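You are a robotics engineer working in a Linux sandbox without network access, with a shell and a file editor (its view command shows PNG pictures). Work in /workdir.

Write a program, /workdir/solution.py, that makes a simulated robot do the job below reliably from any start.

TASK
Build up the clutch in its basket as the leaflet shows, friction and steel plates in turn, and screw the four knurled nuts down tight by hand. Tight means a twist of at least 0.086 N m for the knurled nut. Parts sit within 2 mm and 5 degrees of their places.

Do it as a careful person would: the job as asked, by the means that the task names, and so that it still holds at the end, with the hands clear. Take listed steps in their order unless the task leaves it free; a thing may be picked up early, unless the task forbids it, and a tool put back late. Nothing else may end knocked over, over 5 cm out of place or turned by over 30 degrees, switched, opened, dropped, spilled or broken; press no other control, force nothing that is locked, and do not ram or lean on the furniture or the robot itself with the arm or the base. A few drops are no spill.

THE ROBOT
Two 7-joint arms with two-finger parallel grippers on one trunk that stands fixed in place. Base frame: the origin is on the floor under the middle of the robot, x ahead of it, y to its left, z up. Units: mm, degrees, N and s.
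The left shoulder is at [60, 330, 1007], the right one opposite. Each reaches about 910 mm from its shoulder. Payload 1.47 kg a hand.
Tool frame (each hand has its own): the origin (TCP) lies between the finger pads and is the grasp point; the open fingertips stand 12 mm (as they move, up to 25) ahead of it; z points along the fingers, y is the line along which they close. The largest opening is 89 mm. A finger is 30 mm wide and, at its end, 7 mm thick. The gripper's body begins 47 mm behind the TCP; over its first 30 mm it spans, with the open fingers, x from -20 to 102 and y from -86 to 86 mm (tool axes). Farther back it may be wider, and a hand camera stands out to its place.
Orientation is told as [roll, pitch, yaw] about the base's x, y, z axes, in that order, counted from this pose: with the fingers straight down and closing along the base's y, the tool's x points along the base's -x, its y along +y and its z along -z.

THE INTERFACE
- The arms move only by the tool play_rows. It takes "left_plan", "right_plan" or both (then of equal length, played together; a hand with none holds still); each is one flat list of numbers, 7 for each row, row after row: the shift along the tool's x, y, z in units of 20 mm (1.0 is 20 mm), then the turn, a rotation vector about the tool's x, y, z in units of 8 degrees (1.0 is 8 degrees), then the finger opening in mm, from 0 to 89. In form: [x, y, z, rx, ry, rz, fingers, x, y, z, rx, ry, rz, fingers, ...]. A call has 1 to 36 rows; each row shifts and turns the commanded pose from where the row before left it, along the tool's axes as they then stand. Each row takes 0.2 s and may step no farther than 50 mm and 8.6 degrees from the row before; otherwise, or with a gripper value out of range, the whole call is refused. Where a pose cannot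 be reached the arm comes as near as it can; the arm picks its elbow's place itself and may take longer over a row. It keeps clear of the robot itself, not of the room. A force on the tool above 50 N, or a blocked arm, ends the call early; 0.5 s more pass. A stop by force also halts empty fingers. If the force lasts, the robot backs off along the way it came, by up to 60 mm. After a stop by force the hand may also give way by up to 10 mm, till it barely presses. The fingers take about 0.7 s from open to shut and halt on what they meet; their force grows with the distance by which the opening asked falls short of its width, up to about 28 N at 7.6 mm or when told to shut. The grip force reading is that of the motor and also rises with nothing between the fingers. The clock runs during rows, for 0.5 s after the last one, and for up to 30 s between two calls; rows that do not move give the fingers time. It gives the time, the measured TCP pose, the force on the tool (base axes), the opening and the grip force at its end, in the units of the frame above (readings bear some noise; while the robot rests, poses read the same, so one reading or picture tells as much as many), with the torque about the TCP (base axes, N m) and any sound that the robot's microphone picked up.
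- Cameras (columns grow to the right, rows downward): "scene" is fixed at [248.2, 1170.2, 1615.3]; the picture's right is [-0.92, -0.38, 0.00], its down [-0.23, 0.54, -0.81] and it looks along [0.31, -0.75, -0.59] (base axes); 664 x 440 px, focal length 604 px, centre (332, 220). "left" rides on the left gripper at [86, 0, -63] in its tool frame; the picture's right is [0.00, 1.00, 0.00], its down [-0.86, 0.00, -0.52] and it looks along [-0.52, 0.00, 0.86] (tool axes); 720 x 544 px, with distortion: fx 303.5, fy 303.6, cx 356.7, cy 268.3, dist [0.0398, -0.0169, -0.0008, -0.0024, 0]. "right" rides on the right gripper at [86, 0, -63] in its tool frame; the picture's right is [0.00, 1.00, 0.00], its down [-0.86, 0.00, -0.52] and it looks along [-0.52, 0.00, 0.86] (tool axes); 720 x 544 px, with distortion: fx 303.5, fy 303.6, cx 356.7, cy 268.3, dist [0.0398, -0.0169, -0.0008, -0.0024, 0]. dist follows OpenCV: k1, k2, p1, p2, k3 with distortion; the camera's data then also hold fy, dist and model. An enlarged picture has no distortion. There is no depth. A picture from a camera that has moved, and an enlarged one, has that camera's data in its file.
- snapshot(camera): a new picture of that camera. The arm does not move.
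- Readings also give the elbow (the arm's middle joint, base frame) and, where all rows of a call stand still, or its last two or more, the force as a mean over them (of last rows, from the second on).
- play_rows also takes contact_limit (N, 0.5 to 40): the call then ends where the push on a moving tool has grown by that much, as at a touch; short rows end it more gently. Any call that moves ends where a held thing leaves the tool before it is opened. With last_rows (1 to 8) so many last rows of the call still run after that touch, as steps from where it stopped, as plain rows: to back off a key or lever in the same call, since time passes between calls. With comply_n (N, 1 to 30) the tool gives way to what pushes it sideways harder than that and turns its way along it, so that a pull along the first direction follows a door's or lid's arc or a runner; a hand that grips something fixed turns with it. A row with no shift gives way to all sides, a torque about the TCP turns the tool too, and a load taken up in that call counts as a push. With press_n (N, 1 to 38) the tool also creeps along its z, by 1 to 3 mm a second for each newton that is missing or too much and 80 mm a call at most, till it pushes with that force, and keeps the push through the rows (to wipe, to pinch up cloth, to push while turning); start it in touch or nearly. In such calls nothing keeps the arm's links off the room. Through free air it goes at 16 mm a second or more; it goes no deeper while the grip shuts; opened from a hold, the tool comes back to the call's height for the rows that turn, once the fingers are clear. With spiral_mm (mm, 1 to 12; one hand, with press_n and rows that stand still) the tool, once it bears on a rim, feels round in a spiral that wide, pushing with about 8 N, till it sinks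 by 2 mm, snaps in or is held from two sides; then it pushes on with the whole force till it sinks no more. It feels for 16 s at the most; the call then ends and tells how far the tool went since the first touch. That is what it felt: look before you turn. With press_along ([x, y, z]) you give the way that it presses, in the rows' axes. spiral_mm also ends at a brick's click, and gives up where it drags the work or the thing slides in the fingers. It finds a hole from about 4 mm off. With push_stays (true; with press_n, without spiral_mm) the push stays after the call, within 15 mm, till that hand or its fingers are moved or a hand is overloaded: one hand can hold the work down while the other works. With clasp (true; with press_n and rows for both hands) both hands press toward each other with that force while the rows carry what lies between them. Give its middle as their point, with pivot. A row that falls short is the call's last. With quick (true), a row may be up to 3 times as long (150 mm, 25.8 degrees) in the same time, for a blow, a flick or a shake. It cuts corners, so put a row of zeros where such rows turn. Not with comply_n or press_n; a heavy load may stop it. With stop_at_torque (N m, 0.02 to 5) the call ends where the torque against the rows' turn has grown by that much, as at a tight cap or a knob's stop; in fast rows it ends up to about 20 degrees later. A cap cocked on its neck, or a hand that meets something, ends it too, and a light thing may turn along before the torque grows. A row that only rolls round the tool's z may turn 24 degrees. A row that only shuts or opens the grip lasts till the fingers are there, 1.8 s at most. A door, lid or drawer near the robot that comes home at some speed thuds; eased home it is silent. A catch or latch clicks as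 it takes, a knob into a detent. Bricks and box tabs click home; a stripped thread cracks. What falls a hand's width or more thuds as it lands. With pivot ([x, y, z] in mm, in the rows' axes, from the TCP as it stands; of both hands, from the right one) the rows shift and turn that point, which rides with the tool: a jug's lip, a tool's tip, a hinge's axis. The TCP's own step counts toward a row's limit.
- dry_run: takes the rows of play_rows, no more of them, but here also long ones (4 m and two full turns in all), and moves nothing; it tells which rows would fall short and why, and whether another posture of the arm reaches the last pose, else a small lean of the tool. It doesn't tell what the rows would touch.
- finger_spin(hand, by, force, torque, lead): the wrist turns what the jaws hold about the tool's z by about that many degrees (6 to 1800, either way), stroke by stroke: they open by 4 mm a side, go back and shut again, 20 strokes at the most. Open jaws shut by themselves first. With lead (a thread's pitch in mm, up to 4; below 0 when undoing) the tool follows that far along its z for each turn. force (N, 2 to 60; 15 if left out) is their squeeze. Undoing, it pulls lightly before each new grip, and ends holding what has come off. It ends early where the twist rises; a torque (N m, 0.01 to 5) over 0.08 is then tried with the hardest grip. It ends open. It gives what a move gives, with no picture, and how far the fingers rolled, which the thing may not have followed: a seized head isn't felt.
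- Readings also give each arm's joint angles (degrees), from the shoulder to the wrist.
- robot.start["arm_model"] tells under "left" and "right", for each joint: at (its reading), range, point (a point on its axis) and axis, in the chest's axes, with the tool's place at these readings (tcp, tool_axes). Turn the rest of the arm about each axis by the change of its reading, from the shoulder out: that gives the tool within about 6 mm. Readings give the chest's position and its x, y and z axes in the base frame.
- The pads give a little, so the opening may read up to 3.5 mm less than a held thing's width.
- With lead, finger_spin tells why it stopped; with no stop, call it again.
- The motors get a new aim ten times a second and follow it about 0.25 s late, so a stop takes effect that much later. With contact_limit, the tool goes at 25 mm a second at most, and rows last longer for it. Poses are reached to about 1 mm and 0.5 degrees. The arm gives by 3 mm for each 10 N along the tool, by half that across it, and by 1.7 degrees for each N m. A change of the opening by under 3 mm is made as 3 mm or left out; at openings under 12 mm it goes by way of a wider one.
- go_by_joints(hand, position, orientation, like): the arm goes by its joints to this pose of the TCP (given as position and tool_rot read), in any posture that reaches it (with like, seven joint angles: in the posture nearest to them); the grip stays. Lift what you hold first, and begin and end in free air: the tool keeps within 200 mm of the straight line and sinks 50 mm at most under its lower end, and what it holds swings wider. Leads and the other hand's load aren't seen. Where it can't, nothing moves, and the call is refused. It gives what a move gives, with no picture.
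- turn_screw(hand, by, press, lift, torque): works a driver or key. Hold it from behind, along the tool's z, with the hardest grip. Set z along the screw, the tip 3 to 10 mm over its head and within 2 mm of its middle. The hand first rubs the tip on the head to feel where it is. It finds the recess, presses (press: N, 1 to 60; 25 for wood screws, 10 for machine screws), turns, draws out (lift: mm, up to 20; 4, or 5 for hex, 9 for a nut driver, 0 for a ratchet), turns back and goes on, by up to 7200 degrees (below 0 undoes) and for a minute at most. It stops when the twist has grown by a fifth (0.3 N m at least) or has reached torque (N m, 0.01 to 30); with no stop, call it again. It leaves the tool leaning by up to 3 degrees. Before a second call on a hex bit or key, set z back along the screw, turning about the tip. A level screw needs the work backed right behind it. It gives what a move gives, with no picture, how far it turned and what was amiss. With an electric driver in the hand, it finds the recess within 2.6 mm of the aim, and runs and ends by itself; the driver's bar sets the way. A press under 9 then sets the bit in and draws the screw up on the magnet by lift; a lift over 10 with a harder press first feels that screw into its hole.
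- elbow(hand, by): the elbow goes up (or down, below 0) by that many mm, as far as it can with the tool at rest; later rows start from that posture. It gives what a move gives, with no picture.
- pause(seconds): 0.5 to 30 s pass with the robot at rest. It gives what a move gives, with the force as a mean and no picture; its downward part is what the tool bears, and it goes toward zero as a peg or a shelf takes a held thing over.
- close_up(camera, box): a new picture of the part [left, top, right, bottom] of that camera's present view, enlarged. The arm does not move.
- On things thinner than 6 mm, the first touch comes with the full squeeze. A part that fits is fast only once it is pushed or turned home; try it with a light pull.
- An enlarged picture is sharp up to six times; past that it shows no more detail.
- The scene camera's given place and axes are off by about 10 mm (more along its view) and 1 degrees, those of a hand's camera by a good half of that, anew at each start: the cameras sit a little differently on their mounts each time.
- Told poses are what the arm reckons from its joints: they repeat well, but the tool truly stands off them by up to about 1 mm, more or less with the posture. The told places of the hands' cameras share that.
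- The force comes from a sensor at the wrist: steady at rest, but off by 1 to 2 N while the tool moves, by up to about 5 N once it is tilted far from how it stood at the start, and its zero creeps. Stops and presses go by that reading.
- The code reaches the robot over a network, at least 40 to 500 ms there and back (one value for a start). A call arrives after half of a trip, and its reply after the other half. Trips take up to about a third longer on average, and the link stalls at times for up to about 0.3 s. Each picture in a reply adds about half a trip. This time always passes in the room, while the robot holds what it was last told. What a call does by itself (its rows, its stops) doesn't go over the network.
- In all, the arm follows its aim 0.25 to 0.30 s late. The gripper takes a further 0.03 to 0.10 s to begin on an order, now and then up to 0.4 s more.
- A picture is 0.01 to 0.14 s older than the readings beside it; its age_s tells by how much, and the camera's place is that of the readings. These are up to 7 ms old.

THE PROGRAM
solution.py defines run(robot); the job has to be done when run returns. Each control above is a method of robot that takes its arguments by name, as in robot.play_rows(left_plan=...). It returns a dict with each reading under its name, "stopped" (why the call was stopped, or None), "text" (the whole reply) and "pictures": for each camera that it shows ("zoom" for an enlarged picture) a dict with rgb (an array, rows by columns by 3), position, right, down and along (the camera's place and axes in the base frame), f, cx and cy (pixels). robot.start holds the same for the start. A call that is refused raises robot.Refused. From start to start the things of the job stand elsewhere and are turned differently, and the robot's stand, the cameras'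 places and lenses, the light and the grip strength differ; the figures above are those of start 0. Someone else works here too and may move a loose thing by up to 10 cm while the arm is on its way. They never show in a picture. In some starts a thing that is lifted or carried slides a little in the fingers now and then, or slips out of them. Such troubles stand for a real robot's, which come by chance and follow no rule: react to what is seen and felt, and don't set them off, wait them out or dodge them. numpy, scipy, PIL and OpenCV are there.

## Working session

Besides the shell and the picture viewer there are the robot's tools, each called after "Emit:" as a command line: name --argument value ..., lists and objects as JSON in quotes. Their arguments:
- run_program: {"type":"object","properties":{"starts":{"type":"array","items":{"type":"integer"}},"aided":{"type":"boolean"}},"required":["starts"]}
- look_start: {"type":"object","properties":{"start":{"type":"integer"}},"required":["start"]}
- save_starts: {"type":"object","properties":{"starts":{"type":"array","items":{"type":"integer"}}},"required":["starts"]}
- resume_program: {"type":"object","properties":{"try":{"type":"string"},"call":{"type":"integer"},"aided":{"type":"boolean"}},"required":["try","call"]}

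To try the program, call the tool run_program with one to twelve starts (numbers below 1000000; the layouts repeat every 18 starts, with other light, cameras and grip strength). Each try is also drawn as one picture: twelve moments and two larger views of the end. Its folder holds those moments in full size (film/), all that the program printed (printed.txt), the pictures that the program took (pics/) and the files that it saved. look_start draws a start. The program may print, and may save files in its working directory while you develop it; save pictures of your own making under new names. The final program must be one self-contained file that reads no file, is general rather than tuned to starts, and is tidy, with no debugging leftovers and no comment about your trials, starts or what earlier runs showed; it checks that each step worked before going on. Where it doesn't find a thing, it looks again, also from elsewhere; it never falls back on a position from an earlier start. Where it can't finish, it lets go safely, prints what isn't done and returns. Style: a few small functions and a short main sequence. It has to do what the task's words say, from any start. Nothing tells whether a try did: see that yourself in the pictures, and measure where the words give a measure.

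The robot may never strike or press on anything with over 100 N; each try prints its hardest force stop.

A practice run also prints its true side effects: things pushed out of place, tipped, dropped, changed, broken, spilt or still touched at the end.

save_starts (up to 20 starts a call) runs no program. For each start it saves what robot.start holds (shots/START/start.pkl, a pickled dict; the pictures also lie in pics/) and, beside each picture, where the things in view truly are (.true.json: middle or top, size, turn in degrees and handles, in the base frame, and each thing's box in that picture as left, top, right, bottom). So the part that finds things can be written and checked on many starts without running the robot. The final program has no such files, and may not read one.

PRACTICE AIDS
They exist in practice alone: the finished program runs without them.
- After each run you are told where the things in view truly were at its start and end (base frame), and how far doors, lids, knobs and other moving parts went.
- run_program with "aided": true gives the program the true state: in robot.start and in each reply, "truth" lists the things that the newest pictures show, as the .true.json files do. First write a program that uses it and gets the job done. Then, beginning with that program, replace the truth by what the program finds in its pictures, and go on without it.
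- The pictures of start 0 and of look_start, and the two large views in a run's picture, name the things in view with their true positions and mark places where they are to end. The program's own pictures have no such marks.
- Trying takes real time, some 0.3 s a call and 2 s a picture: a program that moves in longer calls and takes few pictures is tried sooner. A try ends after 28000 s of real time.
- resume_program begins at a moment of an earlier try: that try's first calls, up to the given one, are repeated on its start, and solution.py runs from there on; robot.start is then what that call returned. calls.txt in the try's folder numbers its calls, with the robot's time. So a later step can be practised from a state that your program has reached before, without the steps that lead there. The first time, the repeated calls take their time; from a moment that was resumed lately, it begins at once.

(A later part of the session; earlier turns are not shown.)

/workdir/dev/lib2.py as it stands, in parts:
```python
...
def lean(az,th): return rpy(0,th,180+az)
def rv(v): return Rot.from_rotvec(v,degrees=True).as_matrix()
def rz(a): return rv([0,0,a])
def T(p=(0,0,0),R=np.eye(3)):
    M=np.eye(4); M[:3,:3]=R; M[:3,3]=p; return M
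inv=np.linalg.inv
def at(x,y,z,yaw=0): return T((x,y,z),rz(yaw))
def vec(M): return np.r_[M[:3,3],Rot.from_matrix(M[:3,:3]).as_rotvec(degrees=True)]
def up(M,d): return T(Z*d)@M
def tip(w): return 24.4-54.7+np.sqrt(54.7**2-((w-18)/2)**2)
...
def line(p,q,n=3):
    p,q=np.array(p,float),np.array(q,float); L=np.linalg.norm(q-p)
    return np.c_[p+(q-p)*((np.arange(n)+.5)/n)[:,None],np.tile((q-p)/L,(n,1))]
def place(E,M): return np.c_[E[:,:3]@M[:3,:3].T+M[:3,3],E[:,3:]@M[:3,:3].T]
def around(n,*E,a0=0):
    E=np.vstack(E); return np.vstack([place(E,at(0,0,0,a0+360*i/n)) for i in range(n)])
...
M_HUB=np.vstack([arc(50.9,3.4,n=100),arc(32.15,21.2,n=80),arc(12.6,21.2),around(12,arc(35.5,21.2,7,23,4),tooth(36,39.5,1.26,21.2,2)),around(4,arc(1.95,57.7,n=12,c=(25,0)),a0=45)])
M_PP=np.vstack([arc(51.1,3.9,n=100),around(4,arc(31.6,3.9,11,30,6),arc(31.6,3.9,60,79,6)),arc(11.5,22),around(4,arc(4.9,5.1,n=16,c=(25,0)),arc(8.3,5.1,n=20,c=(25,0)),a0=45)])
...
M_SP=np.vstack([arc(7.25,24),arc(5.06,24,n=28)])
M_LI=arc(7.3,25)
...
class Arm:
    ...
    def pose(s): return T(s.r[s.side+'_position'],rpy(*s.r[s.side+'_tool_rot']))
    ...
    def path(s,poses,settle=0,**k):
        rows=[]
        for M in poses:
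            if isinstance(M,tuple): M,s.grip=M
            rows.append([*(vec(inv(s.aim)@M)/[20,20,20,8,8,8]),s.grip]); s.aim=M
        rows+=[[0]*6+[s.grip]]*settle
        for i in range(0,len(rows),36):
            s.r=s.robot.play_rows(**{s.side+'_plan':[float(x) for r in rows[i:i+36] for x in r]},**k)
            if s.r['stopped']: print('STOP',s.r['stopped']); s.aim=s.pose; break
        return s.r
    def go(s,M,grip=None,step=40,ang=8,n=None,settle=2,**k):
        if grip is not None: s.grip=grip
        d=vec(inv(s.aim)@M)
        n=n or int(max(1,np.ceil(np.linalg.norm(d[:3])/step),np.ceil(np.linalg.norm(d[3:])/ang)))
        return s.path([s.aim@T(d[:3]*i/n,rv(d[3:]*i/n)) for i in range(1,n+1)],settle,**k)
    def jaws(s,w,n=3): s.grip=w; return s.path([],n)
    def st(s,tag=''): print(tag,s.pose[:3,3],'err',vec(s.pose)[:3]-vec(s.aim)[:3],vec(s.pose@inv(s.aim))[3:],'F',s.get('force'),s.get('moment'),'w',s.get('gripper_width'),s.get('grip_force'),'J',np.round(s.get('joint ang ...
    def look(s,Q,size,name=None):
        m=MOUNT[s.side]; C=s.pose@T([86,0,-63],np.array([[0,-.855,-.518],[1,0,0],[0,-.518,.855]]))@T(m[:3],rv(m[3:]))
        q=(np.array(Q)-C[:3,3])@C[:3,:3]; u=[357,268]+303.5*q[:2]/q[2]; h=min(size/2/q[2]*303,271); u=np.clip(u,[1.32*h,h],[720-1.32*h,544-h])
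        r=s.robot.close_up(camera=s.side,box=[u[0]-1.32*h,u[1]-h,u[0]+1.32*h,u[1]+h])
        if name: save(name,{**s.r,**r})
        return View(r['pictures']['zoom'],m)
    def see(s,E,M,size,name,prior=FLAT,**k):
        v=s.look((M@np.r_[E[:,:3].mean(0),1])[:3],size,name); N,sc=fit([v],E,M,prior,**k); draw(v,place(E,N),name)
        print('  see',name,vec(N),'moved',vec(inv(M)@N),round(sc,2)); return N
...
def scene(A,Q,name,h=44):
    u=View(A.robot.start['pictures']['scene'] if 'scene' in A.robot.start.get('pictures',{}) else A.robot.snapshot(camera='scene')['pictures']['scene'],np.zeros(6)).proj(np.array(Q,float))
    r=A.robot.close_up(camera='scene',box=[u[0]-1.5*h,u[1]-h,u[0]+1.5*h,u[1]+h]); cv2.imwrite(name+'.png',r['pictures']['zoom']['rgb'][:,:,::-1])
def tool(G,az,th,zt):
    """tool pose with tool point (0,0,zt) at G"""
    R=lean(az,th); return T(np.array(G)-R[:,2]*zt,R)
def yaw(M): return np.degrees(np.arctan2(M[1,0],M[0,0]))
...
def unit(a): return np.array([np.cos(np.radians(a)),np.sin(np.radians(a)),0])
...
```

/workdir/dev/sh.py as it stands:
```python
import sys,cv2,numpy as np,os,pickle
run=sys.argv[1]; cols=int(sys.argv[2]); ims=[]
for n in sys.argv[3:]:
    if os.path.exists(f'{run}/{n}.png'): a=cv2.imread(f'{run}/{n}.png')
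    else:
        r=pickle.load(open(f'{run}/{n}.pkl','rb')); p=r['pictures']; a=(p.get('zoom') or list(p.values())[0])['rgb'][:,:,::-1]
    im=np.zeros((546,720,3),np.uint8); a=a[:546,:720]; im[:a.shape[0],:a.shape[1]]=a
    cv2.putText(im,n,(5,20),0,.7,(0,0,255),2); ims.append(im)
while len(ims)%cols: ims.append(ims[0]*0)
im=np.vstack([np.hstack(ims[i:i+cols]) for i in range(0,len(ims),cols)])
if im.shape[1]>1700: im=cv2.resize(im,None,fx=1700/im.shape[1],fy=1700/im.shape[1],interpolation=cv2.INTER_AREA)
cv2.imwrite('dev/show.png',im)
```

View /workdir/dev/show.png

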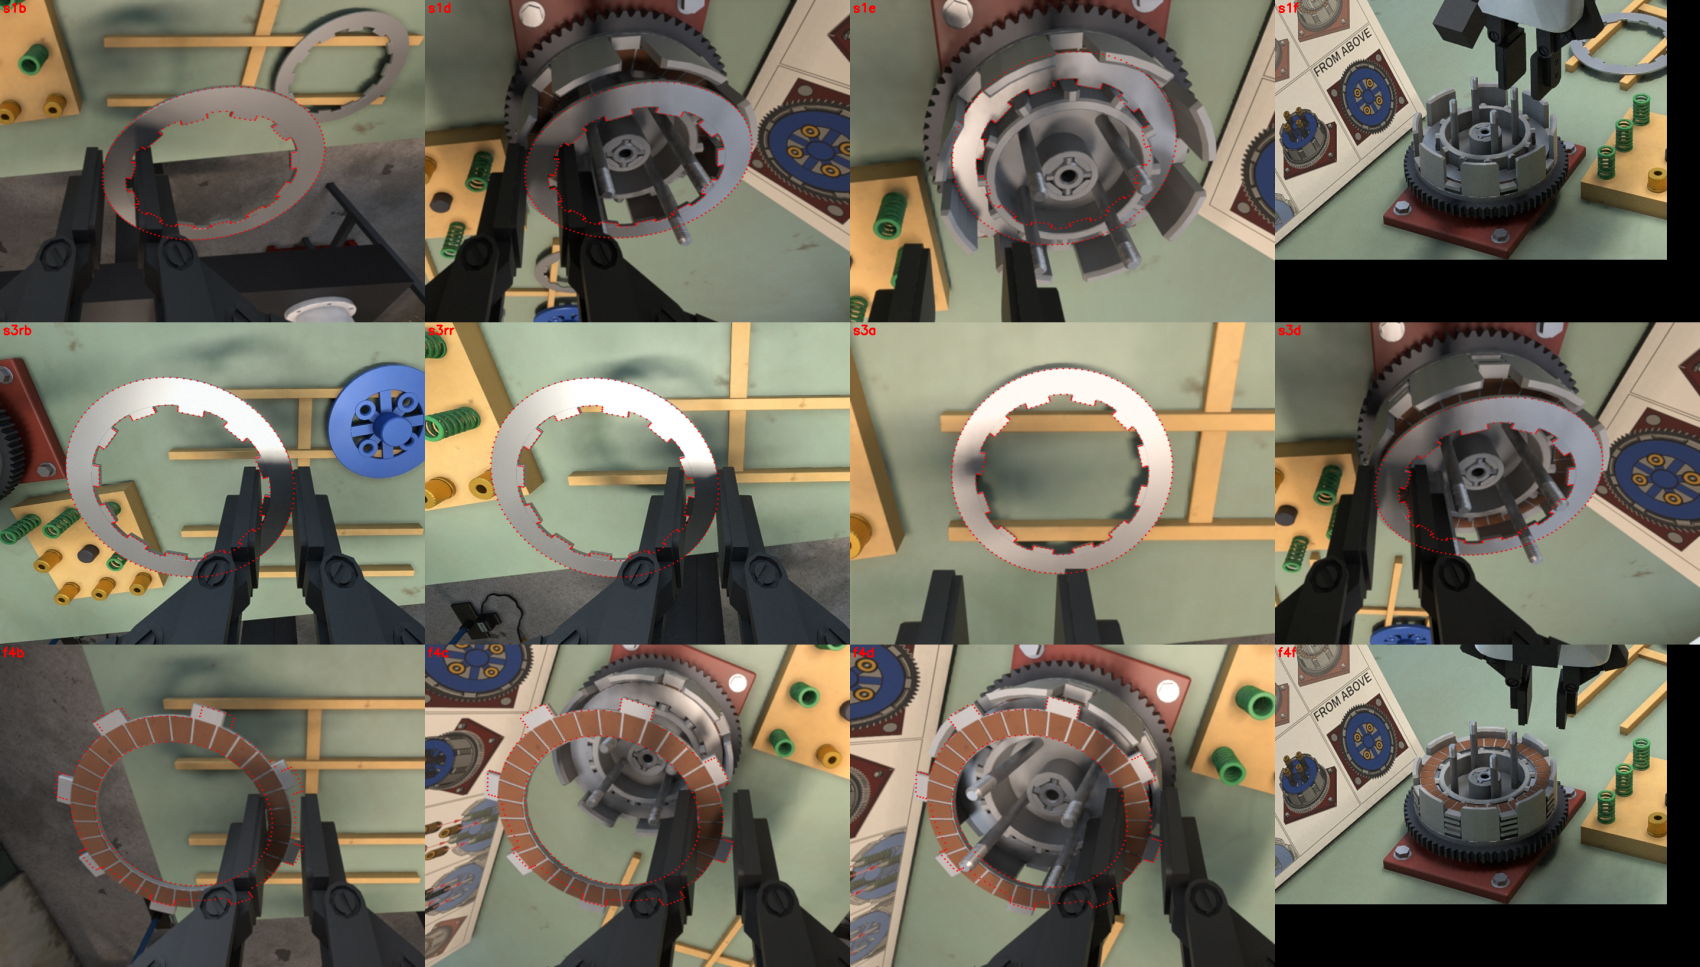

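```bash
cd /workdir; cat >> dev/lib2.py <<'EOF'
def clearance(G,w,P):
    q=(P-G[:3,3])@G[:3,:3]; q=np.c_[abs(q[:,0]),abs(q[:,1])-w/2,tip(w)-q[:,2]]
    return min(np.linalg.norm(np.maximum(0,np.maximum(np.array(lo)-q,q-hi)),axis=1).min() for lo,hi in (([0,0,0],[15,6.3,38]),([0,6.3,7.5],[7,12.3,45])))
def studs(H,z0=21): return place(around(4,line((25,0,z0),(25,0,58),30),a0=45),H)[:,:3]
SH={'left':np.array([60,330,1007.]),'right':np.array([60,-330,1007.])}
def slack(G,side):
    z=G[:3,2]; w=G[:3,3]-247*z-SH[side]; u=w-(w@z)*z
    return 648.9-np.linalg.norm(w-76*u/np.linalg.norm(u))
EOF
cat > dev/c1.py <<'EOF'
import sys; sys.path.insert(0,'dev')
from lib2 import *
H=at(785,160,777); S=studs(H)
for th in (8,10):
  for off in (0,1.5,3):
    print(th,off,[(az,round(clearance(tool(np.array([785,160,800.5])+unit(az)*off,az,th,tip(16)),16,S)-3,1),round(clearance(tool(np.array([785,160,800.5])+unit(az)*off,az,th,tip(16)),20,S)-3,1)) for az in (-45,-25,-20,-15,-10,0,10,15)], slack(tool([785,160,880],-15,th,24),'left').round())
for z in (835,825,820,814):
    print(z,[(az,round(clearance(tool(np.array([785,160,z]),az,10,tip(25)),25,S)-3,1)) for az in (-45,-30,-25,-20,-15,-10,0,10,15,20,25)])
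for az in range(-75,60,15): print(az,[slack(tool([802.7,142.3,842],az,th,24),'left').round() for th in (12,15,18,20,22,25)])
EOF
python3 dev/c1.py; tail -3 runs/014_start0/calls.txt
```

```text
8 0 [(-45, np.float64(1.7), np.float64(-0.3)), (-25, np.float64(0.2), np.float64(-1.8)), (-20, np.float64(-0.6), np.float64(-2.6)), (-15, np.float64(-1.5), np.float64(-2.3)), (-10, np.float64(-2.4), np.float64(-2.4)), (0, np.float64(0.4), np.float64(-1.6)), (10, np.float64(-2.4), np.float64(-2.4)), (15, np.float64(-1.5), np.float64(-2.3))] 4.0
8 1.5 [(-45, np.float64(1.7), np.float64(-0.3)), (-25, np.float64(0.2), np.float64(-1.8)), (-20, np.float64(-0.6), np.float64(-2.6)), (-15, np.float64(-0.5), np.float64(-0.9)), (-10, np.float64(-1.0), np.float64(-1.0)), (0, np.float64(0.4), np.float64(-1.6)), (10, np.float64(-1.0), np.float64(-1.0)), (15, np.float64(-0.5), np.float64(-0.9))] 4.0
8 3 [(-45, np.float64(1.7), np.float64(-0.3)), (-25, np.float64(0.2), np.float64(-1.8)), (-20, np.float64(-0.1), np.float64(-1.2)), (-15, np.float64(0.8), np.float64(0.6)), (-10, np.float64(-0.4), np.float64(-0.4)), (0, np.float64(0.4), np.float64(-1.6)), (10, np.float64(-0.4), np.float64(-0.4)), (15, np.float64(0.8), np.float64(0.6))] 4.0
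10 0 [(-45, np.float64(1.7), np.float64(-0.3)), (-25, np.float64(-0.7), np.float64(-1.8)), (-20, np.float64(-1.6), np.float64(-2.6)), (-15, np.float64(-2.6), np.float64(-3.0)), (-10, np.float64(-3.0), np.float64(-3.0)), (0, np.float64(0.4), np.float64(-1.6)), (10, np.float64(-3.0), np.float64(-3.0)), (15, np.float64(-2.6), np.float64(-3.0))] 13.0
10 1.5 [(-45, np.float64(1.7), np.float64(-0.3)), (-25, np.float64(0.2), np.float64(-1.8)), (-20, np.float64(-0.6), np.float64(-2.6)), (-15, np.float64(-1.4), np.float64(-2.1)), (-10, np.float64(-2.2), np.float64(-2.2)), (0, np.float64(0.4), np.float64(-1.6)), (10, np.float64(-2.2), np.float64(-2.2)), (15, np.float64(-1.4), np.float64(-2.1))] 13.0
10 3 [(-45, np.float64(1.7), np.float64(-0.3)), (-25, np.float64(0.2), np.float64(-1.8)), (-20, np.float64(-0.6), np.float64(-2.4)), (-15, np.float64(-0.3), np.float64(-0.6)), (-10, np.float64(-0.8), np.float64(-0.8)), (0, np.float64(0.4), np.float64(-1.6)), (10, np.float64(-0.8), np.float64(-0.8)), (15, np.float64(-0.3), np.float64(-0.6))] 13.0
835 [(-45, np.float64(3.2)), (-30, np.float64(2.3)), (-25, np.float64(1.7)), (-20, np.float64(0.9)), (-15, np.float64(-0.1)), (-10, np.float64(-1.3)), (0, np.float64(-0.5)), (10, np.float64(-1.3)), (15, np.float64(-0.1)), (20, np.float64(0.9)), (25, np.float64(1.7))]
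825 [(-45, np.float64(-2.8)), (-30, np.float64(-3.0)), (-25, np.float64(-3.0)), (-20, np.float64(-1.2)), (-15, np.float64(-0.1)), (-10, np.float64(-1.3)), (0, np.float64(-2.2)), (10, np.float64(-1.3)), (15, np.float64(-0.1)), (20, np.float64(-1.2)), (25, np.float64(-3.0))]
820 [(-45, np.float64(-2.8)), (-30, np.float64(-3.0)), (-25, np.float64(-3.0)), (-20, np.float64(-2.1)), (-15, np.float64(-0.2)), (-10, np.float64(-1.3)), (0, np.float64(-3.0)), (10, np.float64(-1.3)), (15, np.float64(-0.2)), (20, np.float64(-2.1)), (25, np.float64(-3.0))]
814 [(-45, np.float64(-2.8)), (-30, np.float64(-3.0)), (-25, np.float64(-3.0)), (-20, np.float64(-3.0)), (-15, np.float64(-1.2)), (-10, np.float64(-1.4)), (0, np.float64(-3.0)), (10, np.float64(-1.4)), (15, np.float64(-1.2)), (20, np.float64(-3.0)), (25, np.float64(-3.0))]
-75 [np.float64(-22.0), np.float64(-16.0), np.float64(-10.0), np.float64(-6.0), np.float64(-2.0), np.float64(3.0)]
-60 [np.float64(-10.0), np.float64(-1.0), np.float64(8.0), np.float64(14.0), np.float64(20.0), np.float64(28.0)]
-45 [np.float64(-0.0), np.float64(11.0), np.float64(23.0), np.float64(30.0), np.float64(37.0), np.float64(47.0)]
-30 [np.float64(6.0), np.float64(19.0), np.float64(32.0), np.float64(40.0), np.float64(48.0), np.float64(60.0)]
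-15 [np.float64(8.0), np.float64(22.0), np.float64(35.0), np.float64(44.0), np.float64(52.0), np.float64(64.0)]
0 [np.float64(6.0), np.float64(19.0), np.float64(32.0), np.float64(41.0), np.float64(49.0), np.float64(61.0)]
15 [np.float64(0.0), np.float64(12.0), np.float64(24.0), np.float64(31.0), np.float64(39.0), np.float64(49.0)]
30 [np.float64(-9.0), np.float64(1.0), np.float64(10.0), np.float64(16.0), np.float64(22.0), np.float64(31.0)]
45 [np.float64(-21.0), np.float64(-14.0), np.float64(-8.0), np.float64(-4.0), np.float64(0.0), np.float64(6.0)]
188 287.5 s snapshot
189 287.9 s close_up
190 289.4 s play_rows
```

```bash
cd /workdir; python3 - <<'EOF'
s=open('dev/lib2.py').read()
s=s.replace("""            if s.r['stopped']: print('STOP',s.r['stopped']); s.aim=s.pose; break
        return s.r""","""            if s.r['stopped']:
                print('STOP',s.r['stopped'][:60]); 
                c=[M[0] if isinstance(M,tuple) else M for M in poses]; c=[a0]+c
                c=[a@T(vec(inv(a)@b)[:3]*t,rv(vec(inv(a)@b)[3:]*t)) for a,b in zip(c,c[1:]) for t in np.linspace(0,1,21)] or [a0]
                s.aim=min(c,key=lambda M:np.linalg.norm(vec(inv(M)@s.pose))); break
        return s.r
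    def sync(s,k=.4):
        d=vec(inv(s.aim)@s.pose)*k; s.aim=s.aim@T(d[:3],rv(d[3:]))
    def exact(s,M,tol=.45,tries=4,**k):
        for i in range(tries):
            s.go(M,settle=3,**k); e=vec(inv(M)@s.pose)
            if np.linalg.norm(e[:3])<tol*1.5 and np.linalg.norm(e[3:])<.5: break
            s.sync(.6)
        print('  exact',i,e)""").replace("        rows=[]\n        for M in poses:","        rows=[]; a0=s.aim\n        for M in poses:")
open('dev/lib2.py','w').write(s)
EOF
cat > dev/t5.py <<'EOF'
def take_round(A,E,P,h,depth,dia,az,th,tag,size=50,prior=[5,5,.5,.01,.01,.01],opening=10):
    A.go(up(A.aim,max(0,880-A.aim[2,3])),settle=0)
    A.go(tool(P[:3,3]+Z*(h+60),az,th,24),grip=dia+opening,settle=3); A.sync()
    z=P[2,3]; P=A.see(E,P,size,tag+'a',prior,reaches=(24,16,12,8,6,4,3,2)); P[2,3]=z
    G=tool(P[:3,3]+Z*(h-depth),az,th,tip(dia))
    A.exact(up(G,20)); A.go(G,step=8,settle=3); A.st('at'); A.jaws(0,3); A.st('gripped')
    hold=inv(A.pose)@P
    A.go(up(G,25),step=8,settle=0); A.go(up(G,100),step=25)
    return hold
def run(robot):
    L=Arm(robot,'left'); R=Arm(robot,'right')
    B=at(785.3,159.1,776,-.7)
    L.exact(tool([785,160,880],-45,12,0),grip=40)
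    H=L.see(M_HUB[100:],B,150,'hub',[5,5,5,.01,.01,5])
    h=take_round(L,M_LI,at(653.5,82.5,742.3),25,5.5,16,-45,10,'l')
    h=inv(L.pose)@L.see(M_LI,L.pose@h,50,'lb',[3,3,3,.5,.5,.01])
    goal=at(*H[:2,3],797-16,yaw(L.pose@h))
    L.exact(up(goal,62)@inv(h),step=30); 
    h=inv(L.pose)@L.see(M_LI,L.pose@h,50,'lc',[3,3,3,.5,.5,.01])
    L.exact(up(goal,45)@inv(h)); L.go(up(L.aim,-47),step=4,contact_limit=4); L.st('down'); print(vec(inv(goal)@L.pose@h))
    L.look([785,160,810],80,'ld'); L.jaws(19.5,3); L.st('open'); L.go(up(L.aim,50),step=15); L.see(M_LI,goal,80,'le',[3,3,3,.01,.01,.01])
    h=take_round(R,M_PP,at(743.5,-213.5,749,3.8),22,10,25,5,8,'pr',150,[5,5,5,.01,.01,5],20)
    h=inv(R.pose)@R.see(M_PP,R.pose@h,150,'prb',FREE)
    goal=at(618,-57,749,0)
    R.go(up(goal,60)@inv(h),step=30); R.exact(up(goal,12)@inv(h)); R.go(up(R.aim,-13),step=4,contact_limit=3); R.st('relay down')
    R.jaws(40,3); R.go(up(R.aim,100),step=25); R.go(T([560,-330,950],lean(0,0)))
    h=take_round(L,M_PP,goal,22,7,25,-45,11,'p',150,[5,5,5,.01,.01,5],20)
    h=inv(L.pose)@L.see(M_PP,L.pose@h,150,'pb',FREE)
    goal=up(H,21.5)
    L.go(up(goal,60)@inv(h),step=30); L.sync()
    h=inv(L.pose)@L.see(M_PP,L.pose@h,150,'pc',FREE)
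    L.exact(up(goal,43)@inv(h)); L.go(up(L.aim,-29),step=3,contact_limit=4); L.st('down'); print(vec(inv(goal)@L.pose@h))
    L.see(M_PP,L.pose@h,150,'pd',FREE); L.jaws(29,3); L.st('open'); L.go(up(L.aim,50),step=15); L.see(M_PP,goal,150,'pe',FREE); scene(L,[785,160,800],'pf')
    for i,(p,a) in enumerate((((697.5,44),-45),((697,83.5),45),((695.5,124),-135),((654.5,43),135))):
        h=take_round(L,M_SP,at(*p,757.6),24,9,14.5,-13,16,f'sp{i}')
        h=inv(L.pose)@L.see(M_SP,L.pose@h,50,f'sp{i}b',[3,3,3,2,2,.01])
        goal=H@at(*unit(a)[:2]*25,26.6); goal[:3,:3]=rz(yaw(L.pose@h))
        L.go(up(goal,50)@inv(h),step=30); L.exact(up(goal,36)@inv(h)); L.go(up(L.aim,-28),step=4,contact_limit=3); L.st('down'); print(vec(inv(goal)@L.pose@h))
        L.jaws(21,3); L.go(up(L.aim,50),step=15); L.see(M_SP,goal,80,f'sp{i}e',[3,3,3,.01,.01,.01])
    scene(L,[785,160,800],'spf'); L.go(up(L.aim,1))
EOF
cat dev/lib2.py dev/t5.py > solution.py
```

```text
(no output)
```

Emit:
resume_program --try "014_start0" --call 190 --aided true

```text
start 0: the program ran to its end; ended at 499 s after 136 calls; force stops 2, the hardest at 54 N; side effects: none; picture: runs/015_start0/film.png
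truly, at the start (base frame, mm): clutch hub middle [611.0, 217.0, 769.0], turned -83.0 degrees; friction plate middle [602.0, 371.0, 751.0], turned -72.0 degrees; steel plate middle [618.0, -57.0, 750.0], turned -90.0 degrees; friction plate middle [612.0, 510.0, 751.0], turned -72.0 degrees; steel plate middle [602.0, -196.0, 750.0], turned -76.0 degrees; friction plate middle [745.0, 360.0, 751.0], turned -72.0 degrees; steel plate middle [761.0, -74.0, 750.0], turned -62.0 degrees; friction plate middle [756.0, 500.0, 751.0], turned -72.0 degrees; pressure plate middle [745.0, -213.0, 760.0], turned -87.0 degrees; clutch lifter middle [653.0, 83.0, 755.0], turned -88.0 degrees; clutch spring middle [654.0, 43.0, 770.0], turned -88.0 degrees; clutch spring middle [695.0, 124.0, 770.0], turned -88.0 degrees; clutch spring middle [697.0, 84.0, 770.0], turned -88.0 degrees; clutch spring middle [698.0, 44.0, 770.0], turned -88.0 degrees; knurled nut middle [607.0, 121.0, 765.0], turned -178.0 degrees; knurled nut middle [609.0, 81.0, 765.0], turned -178.0 degrees
truly, at the end (base frame, mm): clutch hub middle [622.0, -56.0, 800.0], turned -95.0 degrees; friction plate middle [622.0, -56.0, 777.0], turned -95.0 degrees; steel plate middle [622.0, -56.0, 779.0], turned -5.0 degrees; friction plate middle [621.0, -56.0, 782.0], turned 39.0 degrees; steel plate middle [622.0, -56.0, 784.0], turned 25.0 degrees; friction plate middle [621.0, -56.0, 787.0], turned -141.0 degrees; steel plate middle [622.0, -56.0, 789.0], turned 25.0 degrees; friction plate middle [621.0, -56.0, 792.0], turned -141.0 degrees; pressure plate middle [621.0, -57.0, 760.0], turned -91.0 degrees; clutch lifter middle [813.0, 125.0, 788.0], turned 163.0 degrees; clutch spring middle [759.0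, 165.0, 783.0], turned -31.0 degrees; clutch spring middle [782.0, 126.0, 783.0], turned 72.0 degrees; clutch spring middle [780.0, 189.0, 783.0], turned -119.0 degrees; clutch spring middle [810.0, 141.0, 788.0], turned -113.0 degrees; knurled nut middle [608.0, 122.0, 765.0], turned -178.0 degrees; knurled nut middle [609.0, 82.0, 765.0], turned -178.0 degrees
 0.04] w 24.9 0.1 J [ 45  46 -29  91  30  34  -9] 420.8
gripped [691.1  86.3 796.2] err [-0.24  0.36  0.17] [-0.12 -0.08 -0.13] F [-0.8, -0.4, 0.1] [0.07, -0.09, 0.05] w 14.8 27.9 J [ 45  46 -29  91  30  34  -9] 422.5
  see sp1b [699.73  84.96 857.33   1.43  -3.51   0.03] moved [ 1.53  0.27 -0.07  1.33 -3.49  0.  ] 0.37
  exact 0 [0.27 0.36 0.23 0.14 0.1  0.02]
down [797.1 179.  849.1] err [-0.18 -0.63 -0.15] [ 0.11 -0.13  0.01] F [-0.9, -0.4, 0.0] [0.06, -0.11, 0.05] w 14.8 27.9 J [ 23  60 -26  52  28  60 -13] 432.9
[-0.09 -0.55  7.86  0.11 -0.13  0.01]
  see sp1e [802.96 177.9  801.48  -0.    -0.    -0.02] moved [-0.27  0.78 -0.72 -0.   -0.    0.  ] 0.21
  see sp2a [696.59 124.41 758.23   0.     0.    -0.  ] moved [ 1.09  0.41  0.63  0.    0.   -0.  ] 0.5
  exact 3 [ 0.7  -0.22 -0.19  0.13 -0.1  -0.1 ]
at [689.6 125.5 796. ] err [-0.44 -0.42 -0.03] [0.12 0.08 0.13] F [-0.8, -0.3, 0.4] [0.06, -0.1, 0.04] w 24.9 0.0 J [ 43  44 -29  95  31  33 -14] 449.0
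gripped [689.7 126.  796.1] err [-0.34  0.08  0.07] [-0.3  -0.03  0.12] F [-0.8, -0.6, 0.1] [0.1, -0.09, 0.06] w 14.8 27.7 J [ 43  43 -29  95  32  33 -14] 450.6
  see sp2b [696.84 124.58 858.35   0.75  -0.64  -0.09] moved [ 0.5  -0.37  0.85  0.37 -0.55  0.  ] 0.46
  exact 1 [-0.22 -0.52  0.04  0.02  0.26 -0.05]
down [761.4 143.  847.5] err [ 0.42 -0.85 -0.41] [-0.05 -0.25  0.06] F [-1.0, -0.6, 0.1] [0.11, -0.13, 0.06] w 14.8 27.5 J [ 34  51 -29  72  30  48 -13] 462.3
[ 0.59 -0.88  7.63 -0.05 -0.25  0.06]
  see sp2e [769.27 142.03 801.69  -0.     0.    -0.09] moved [ 1.28  0.39 -0.51 -0.    0.    0.  ] 0.02
  see sp3a [655.45  42.84 758.34   0.     0.    -0.  ] moved [ 0.95 -0.16  0.74  0.    0.   -0.  ] 0.58
  exact 1 [-0.17 -0.34  0.29 -0.07 -0.1  -0.1 ]
at [649.7  44.6 795.7] err [ 0.79  0.25 -0.33] [-0.09  0.02 -0.33] F [-0.7, -0.9, 0.1] [0.14, -0.1, 0.06] w 24.9 0.0 J [ 52  43 -29  97  28  32  -4] 475.2
gripped [649.7  44.6 795.7] err [ 0.79  0.25 -0.33] [-0.09  0.02 -0.33] F [-1.0, -0.7, 0.1] [0.11, -0.13, 0.06] w 14.8 27.9 J [ 52  43 -29  97  28  32  -4] 477.2
  see sp3b [655.12  43.41 857.69   2.2   -2.21  -0.1 ] moved [ 0.56  1.18 -0.51  2.2  -2.21  0.  ] 0.48
  exact 3 [-0.27  0.26 -0.18 -0.01  0.18 -0.21]
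down [763. 180. 849.] err [-0.05  0.92  0.02] [-0.1  -0.15  0.21] F [-0.8, -0.7, -0.2] [0.1, -0.1, 0.05] w 14.8 27.7 J [ 30  50 -29  72  32  50 -18] 492.6
[ 0.05  0.87  8.04 -0.1  -0.15  0.21]
  see sp3e [767.84 175.73 800.63  -0.    -0.    -0.14] moved [-0.03 -1.27 -1.57 -0.   -0.    0.  ] 0.09
```

```bash
cd /workdir; head -42 runs/015_start0/printed.txt | cut -c1-220; python3 dev/sh.py runs/015_start0 4 hub la lb lc ld le pra pa; sed -n 190,215p runs/015_start0/calls.txt
```

```text
  exact 2 [ 0.16 -0.14 -0.07  0.14 -0.   -0.2 ]
  see hub [785.61 159.38 775.6    0.     0.     0.2 ] moved [ 0.31  0.29 -0.4   0.    0.    0.9 ] 0.71
  see la [653.58  82.42 742.23  -0.     0.     0.  ] moved [ 0.08 -0.08 -0.07 -0.    0.    0.  ] 0.49
  exact 0 [ 0.21 -0.35  0.16 -0.08  0.1  -0.1 ]
at [651.   85.8 786.1] err [0.41 0.38 0.28] [-0.14 -0.    0.08] F [-0.8, -0.4, 0.0] [0.06, -0.1, 0.03] w 26.1 0.0 J [ 43  43 -26  94  32  41 -44] 302.6
gripped [651.2  85.5 785.6] err [ 0.61  0.08 -0.22] [-0.14 -0.    0.08] F [-0.9, -0.5, 0.0] [0.08, -0.12, 0.04] w 15.9 27.9 J [ 43  43 -26  94  32  41 -44] 304.2
  see lb [650.83  84.82 837.41  -0.43  -0.14   0.  ] moved [-2.15  2.9  -4.99 -0.43 -0.14 -0.  ] 0.84
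  exact 0 [ 0.07 -0.64  0.    0.01  0.01 -0.13]
  see lc [786.01 159.84 842.97  -0.13  -0.09   0.13] moved [-0.09  0.06 -0.04 -0.12 -0.1  -0.  ] 0.8
  exact 0 [ 0.47 -0.42  0.   -0.    0.16 -0.14]
STOP stopped in row 11 (left hand): the force on the tool changed
down [787.  158.1 841.6] err [ 1.32 -0.93 -0.02] [-0.13 -0.09  0.13] F [-0.4, -0.6, 0.3] [0.04, -0.08, 0.03] w 15.9 27.9 J [ 21  66 -24  41  29  69 -42] 315.7
[ 1.4  -1.05 12.27 -0.13 -0.09  0.13]
open [786.6 158.6 841.5] err [ 0.92 -0.43 -0.12] [-0.13 -0.09  0.13] F [-1.7, -0.6, 0.4] [0.05, -0.13, 0.03] w 18.3 0.0 J [ 21  65 -24  41  29  69 -42] 317.8
  see le [785.56 157.61 780.32   0.     0.     0.  ] moved [-0.05 -1.77 -0.68  0.    0.    0.  ] 0.04
  see pra [ 742.85 -213.55  747.46    0.      0.      3.75] moved [-0.65 -0.01 -1.54  0.    0.   -0.05] 0.7
  exact 0 [-0.22  0.04  0.22 -0.07 -0.1  -0.2 ]
at [ 739.1 -214.   785.1] err [-0.38 -0.15  0.05] [-0.11  0.09  0.19] F [0.1, 0.1, 0.4] [-0.01, 0.02, -0.02] w 44.7 0.0 J [ 24  52 -20  76  20  48  -6] 327.9
gripped [ 739.4 -214.   785.1] err [-0.08 -0.15  0.05] [-0.11  0.09 -0.31] F [0.2, 0.0, 0.5] [-0.02, 0.01, -0.02] w 24.9 28.2 J [ 24  52 -20  76  20  48  -5] 329.5
  see prb [ 744.09 -213.62  848.8     0.11   -0.12    3.2 ] moved [ 1.19 -0.24 -0.2   0.11 -0.22 -0.55] 0.6
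  exact 0 [ 0.31 -0.44  0.15  0.    0.12  0.02]
STOP stopped in row 6 (right hand): the force on the tool changed
relay down [614.  -56.8 785. ] err [0.52 0.15 0.04] [ 0.01 -0.12 -0.02] F [-0.1, -0.2, 0.5] [0.05, 0.05, 0.0] w 24.9 27.9 J [ 47  39 -23  98  17  39  16] 339.8
  see pa [618.84 -56.6  750.22   0.    -0.     0.05] moved [ 0.84  0.4   1.22  0.   -0.    0.05] 0.18
STOP stopped in row 3 (left hand): the force on the tool passed i
STOP stopped in row 4 (left hand): the arm was blocked (hand on s
  exact 3 [ 13.81  -2.73 -26.51  -0.28   1.5   -0.09]
STOP stopped in row 7 (left hand): the force on the tool passed i
at [625.9 -58.2 836.6] err [ 3.81 -1.28  4.73] [-0.52 -0.11 -0.12] F [-2.3, 0.1, 4.4] [0.03, -0.01, 0.02] w 23.5 0.0 J [ 49  44 -21  82  24  46 -25] 359.4
gripped [625.5 -58.1 835.2] err [ 3.41 -1.18  3.33] [-0.59 -0.18 -0.12] F [-0.6, -0.6, 0.6] [0.04, -0.09, 0.05] w 15.9 25.1 J [ 49  44 -21  83  24  45 -25] 361.2
  see pb [611.29 -51.27 803.86  -2.05   5.37   1.31] moved [-0.16 -0.18 -1.76 -3.11  4.74  1.14] 0.2
  see pc [788.8  159.5  853.09   2.94  -0.71  -2.  ] moved [-0.54  1.73 -5.49  3.72 -0.27 -1.97] 0.12
  exact 3 [ 0.17  0.48 -0.47  0.24 -0.12  0.01]
down [786.1 157.3 905.4] err [ 0.07 -0.05  0.19] [ 0.1  -0.03  0.02] F [-0.7, -0.6, -0.1] [0.09, -0.09, 0.05] w 15.9 25.2 J [ 22  52 -20  57  26  60 -43] 378.1
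[-0.01  0.13 14.48  0.25 -0.08  0.06]
  see pd [787.35 157.07 814.46   2.23  -2.15  -1.09] moved [ 1.74 -2.44  2.89  1.97 -2.08 -1.35] 0.13
open [786.2 157.  905.2] err [ 0.17 -0.35 -0.01] [-0.18 -0.18 -0.  ] F [-0.8, -0.4, 0.2] [0.06, -0.1, 0.05] w 28.4 0.1 J [ 22  52 -20  57  26  60 -43] 380.2
  see pe [786.77 157.65 807.03  -0.02   0.01   0.2 ] moved [ 1.16 -1.73  9.94 -0.02  0.01 -0.  ] 0.16
  see sp0a [699.31  44.66 757.85  -0.    -0.    -0.  ] moved [ 1.81  0.66  0.25 -0.   -0.   -0.  ] 0.41
  exact 0 [-0.26  0.13  0.06 -0.33  0.1   0.1 ]
at [693.   46.3 796.9] err [0.24 0.12 0.87] [-0.3  -0.03 -0.18] F [-1.0, -0.5, 0.0] [0.08, -0.13, 0.05] w 24.4 0.2 J [ 47  49 -29  85  29  37  -5] 391.0
gripped [693.   46.3 797. ] err [0.24 0.12 0.97] [-0.3  -0.03 -0.18] F [-0.8, -0.5, 0.2] [0.08, -0.1, 0.04] w 14.8 27.4 J [ 47  49 -29  85  29  37  -5] 392.6
190 289.4 s play_rows
191 291.6 s play_rows
192 293.2 s play_rows
193 294.8 s play_rows
194 295.0 s close_up
195 296.2 s play_rows
196 298.4 s play_rows
197 298.7 s close_up
198 300.6 s play_rows
199 302.6 s play_rows
200 304.2 s play_rows
201 305.8 s play_rows
202 307.7 s play_rows
203 308.0 s close_up
204 310.7 s play_rows
205 311.0 s close_up
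206 312.8 s play_rows
207 315.7 s play_rows
208 316.0 s close_up
209 317.8 s play_rows
210 319.7 s play_rows
211 320.0 s close_up
212 321.1 s play_rows
213 323.7 s play_rows
214 324.0 s close_up
215 325.9 s play_rows
```

View /workdir/dev/show.png

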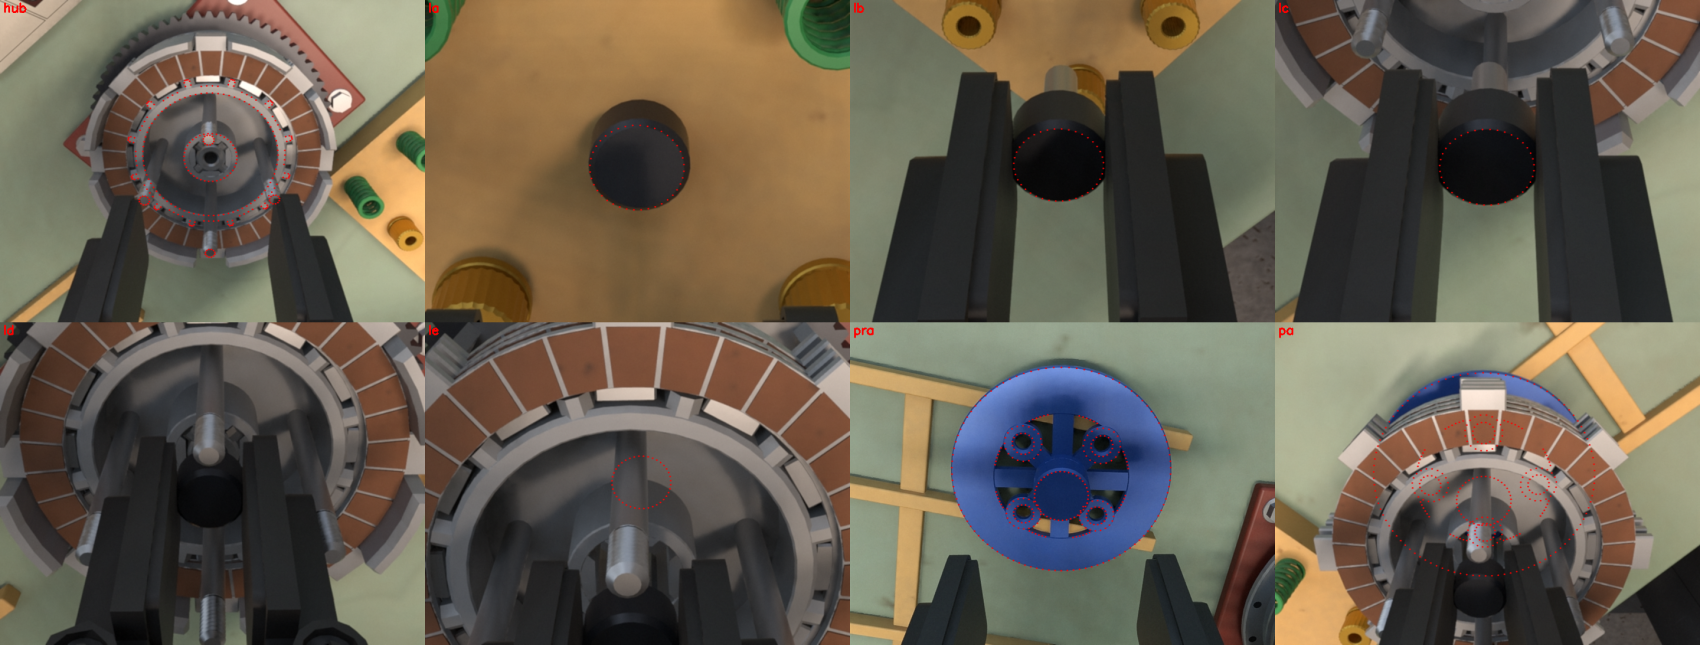

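```bash
cd /workdir; python3 - <<'EOF'
s=open('dev/t5.py').read()
s=s.replace("opening=10):","opening=10,off=0):").replace("G=tool(P[:3,3]+Z*(h-depth),az,th,tip(dia))","G=tool(P[:3,3]+Z*(h-depth),az,th,tip(dia))@T((-off,0,0))")
s=s.replace("    hold=inv(A.pose)@P\n","    hold=inv(A.pose)@P; print('hold',vec(hold)); hold[1,3]=0\n")
s=s.replace("25,5.5,16,-45,10,'l')","25,5,16,-45,8,'l',off=10.5)")
s=s.replace("h=inv(L.pose)@L.see(M_LI","L.see(M_LI").replace("h=inv(L.pose)@L.see(M_SP","L.see(M_SP")
s=s.replace("22,7,25,-45,11,'p',150,[5,5,5,.01,.01,5],20)","22,9,25,-45,8,'p',150,[5,5,5,.01,.01,5],20,off=11)").replace("L.go(up(L.aim,-29),step=3","L.go(up(L.aim,-44),step=3").replace("L.jaws(19.5,3)","L.jaws(21,3)")
open('dev/t5.py','w').write(s)
EOF
cat dev/lib2.py dev/t5.py > solution.py
```

```text
(no output)
```

Emit:
resume_program --try "014_start0" --call 190 --aided true

```text
start 0: the program ran to its end; ended at 478 s after 123 calls; force stops 0; side effects: none; picture: runs/016_start0/film.png
truly, at the start (base frame, mm): clutch hub middle [611.0, 217.0, 769.0], turned -83.0 degrees; friction plate middle [602.0, 371.0, 751.0], turned -72.0 degrees; steel plate middle [618.0, -57.0, 750.0], turned -90.0 degrees; friction plate middle [612.0, 510.0, 751.0], turned -72.0 degrees; steel plate middle [602.0, -196.0, 750.0], turned -76.0 degrees; friction plate middle [745.0, 360.0, 751.0], turned -72.0 degrees; steel plate middle [761.0, -74.0, 750.0], turned -62.0 degrees; friction plate middle [756.0, 500.0, 751.0], turned -72.0 degrees; pressure plate middle [745.0, -213.0, 760.0], turned -87.0 degrees; clutch lifter middle [653.0, 83.0, 755.0], turned -88.0 degrees; clutch spring middle [654.0, 43.0, 770.0], turned -88.0 degrees; clutch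 spring middle [695.0, 124.0, 770.0], turned -88.0 degrees; clutch spring middle [697.0, 84.0, 770.0], turned -88.0 degrees; clutch spring middle [698.0, 44.0, 770.0], turned -88.0 degrees; knurled nut middle [607.0, 121.0, 765.0], turned -178.0 degrees; knurled nut middle [609.0, 81.0, 765.0], turned -178.0 degrees
truly, at the end (base frame, mm): clutch hub middle [785.0, 159.0, 805.0], turned -90.0 degrees; friction plate middle [785.0, 160.0, 782.0], turned -90.0 degrees; friction plate middle [785.0, 159.0, 787.0], turned 45.0 degrees; steel plate middle [785.0, 159.0, 789.0], turned 31.0 degrees; friction plate middle [785.0, 159.0, 792.0], turned -135.0 degrees; steel plate middle [785.0, 160.0, 795.0], turned 31.0 degrees; friction plate middle [785.0, 159.0, 797.0], turned -135.0 degrees; pressure plate middle [785.0, 159.0, 810.0], turned -90.0 degrees; clutch lifter middle [785.0, 160.0, 795.0], turned -82.0 degrees; clutch spring middle [767.0, 177.0, 816.0], turned -91.0 degrees; clutch spring middle [767.0, 142.0, 816.0], turned -93.0 degrees; clutch spring middle [802.0, 178.0, 816.0], turned -91.0 degrees; clutch spring middle [803.0, 141.0, 816.0], turned -90.0 degrees; knurled nut middle [607.0, 121.0, 765.0], turned -178.0 degrees; knurled nut middle [609.0, 81.0, 765.0], turned -178.0 degrees; knurled nut middle [610.0, 41.0, 765.0], turned -178.0 degrees
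0.05] w 14.8 27.6 J [ 47  47 -31  90  32  35 -10] 410.2
hold [  -3.88    0.34   39.34 -175.54   19.67  -24.53]
  see sp1b [698.34  83.84 857.87   0.76  -0.29  -0.  ] moved [ 0.26 -0.26  0.57  0.76 -0.29 -0.  ] 0.43
  exact 3 [ 0.04  0.18  0.64  0.   -0.    0.  ]
down [796.3 179.4 848.9] err [-0.03  0.78 -0.21] [ 0.  0. -0.] F [-0.9, -0.4, -0.1] [0.07, -0.12, 0.05] w 14.8 27.7 J [ 29  58 -32  60  33  54 -16] 425.3
[-0.03  0.78  7.79  0.    0.   -0.  ]
  see sp1e [803.07 177.75 804.67   0.    -0.    -0.  ] moved [-0.15  0.63  2.46  0.   -0.   -0.  ] 0.7
  see sp2a [695.93 124.07 758.     0.     0.    -0.  ] moved [ 0.43  0.07  0.4   0.    0.   -0.  ] 0.46
  exact 0 [-0.35  0.38 -0.28  0.16 -0.   -0.19]
at [689.5 125.5 796.3] err [ 0.12 -0.08  0.27] [ 0.09 -0.02  0.23] F [-0.9, -0.8, 0.3] [0.13, -0.11, 0.06] w 24.9 0.0 J [ 45  44 -31  95  34  34 -15] 436.6
gripped [689.5 125.5 796.3] err [ 0.12 -0.08  0.27] [ 0.09 -0.02 -0.27] F [-0.8, -0.7, 0.2] [0.12, -0.1, 0.05] w 14.8 28.2 J [ 44  44 -31  95  34  34 -16] 438.2
hold [  -4.33   -0.02   39.02 -175.35   20.42  -24.66]
  see sp2b [695.96 123.63 858.27  -0.16  -0.3   -0.  ] moved [ 0.73 -0.42  1.07 -0.16 -0.3  -0.  ] 0.47
  exact 0 [-0.34  0.19 -0.4   0.   -0.    0.  ]
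down [761.3 143.1 849.5] err [-0.27  0.01  0.59] [ 0.  0. -0.] F [-0.8, -0.4, -0.2] [0.07, -0.11, 0.04] w 14.8 27.4 J [ 35  51 -31  72  31  48 -14] 447.9
[-0.27  0.01  8.59  0.    0.   -0.  ]
  see sp2e [768.05 141.27 804.47  -0.    -0.    -0.  ] moved [ 0.06 -0.36  2.27 -0.   -0.   -0.  ] 0.72
  see sp3a [655.    42.58 758.27   0.     0.    -0.  ] moved [ 0.5  -0.42  0.67  0.    0.   -0.  ] 0.55
  exact 0 [-0.29 -0.05  0.05  0.02  0.    0.29]
at [648.2  44.1 795.9] err [-0.25  0.01 -0.13] [ 0.09 -0.02 -0.27] F [-1.0, -0.7, -0.1] [0.1, -0.13, 0.05] w 24.4 0.1 J [ 55  44 -32  97  32  33  -6] 459.2
gripped [648.3  44.2 796.1] err [-0.15  0.11  0.07] [ 0.09 -0.02  0.03] F [-0.6, -0.7, 0.3] [0.1, -0.07, 0.05] w 14.8 27.8 J [ 55  44 -33  97  32  33  -5] 460.8
hold [  -3.99    0.14   38.91 -175.44   19.97  -24.67]
  see sp3b [654.91  42.39 858.01   0.56  -0.29  -0.  ] moved [-0.02 -0.23  0.61  0.56 -0.29  0.  ] 0.4
  exact 0 [-0.36  0.25  0.22  0.   -0.    0.  ]
down [760.7 178.4 849.4] err [-0.44 -0.08  0.69] [ 0.  0. -0.] F [-1.0, -0.6, -0.1] [0.09, -0.13, 0.06] w 14.8 27.6 J [ 34  50 -33  75  33  48 -18] 471.4
[-0.44 -0.08  8.69  0.    0.   -0.  ]
  see sp3e [767.67 176.77 804.49  -0.    -0.    -0.  ] moved [-0.2  -0.22  2.28 -0.   -0.   -0.  ] 0.7
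```

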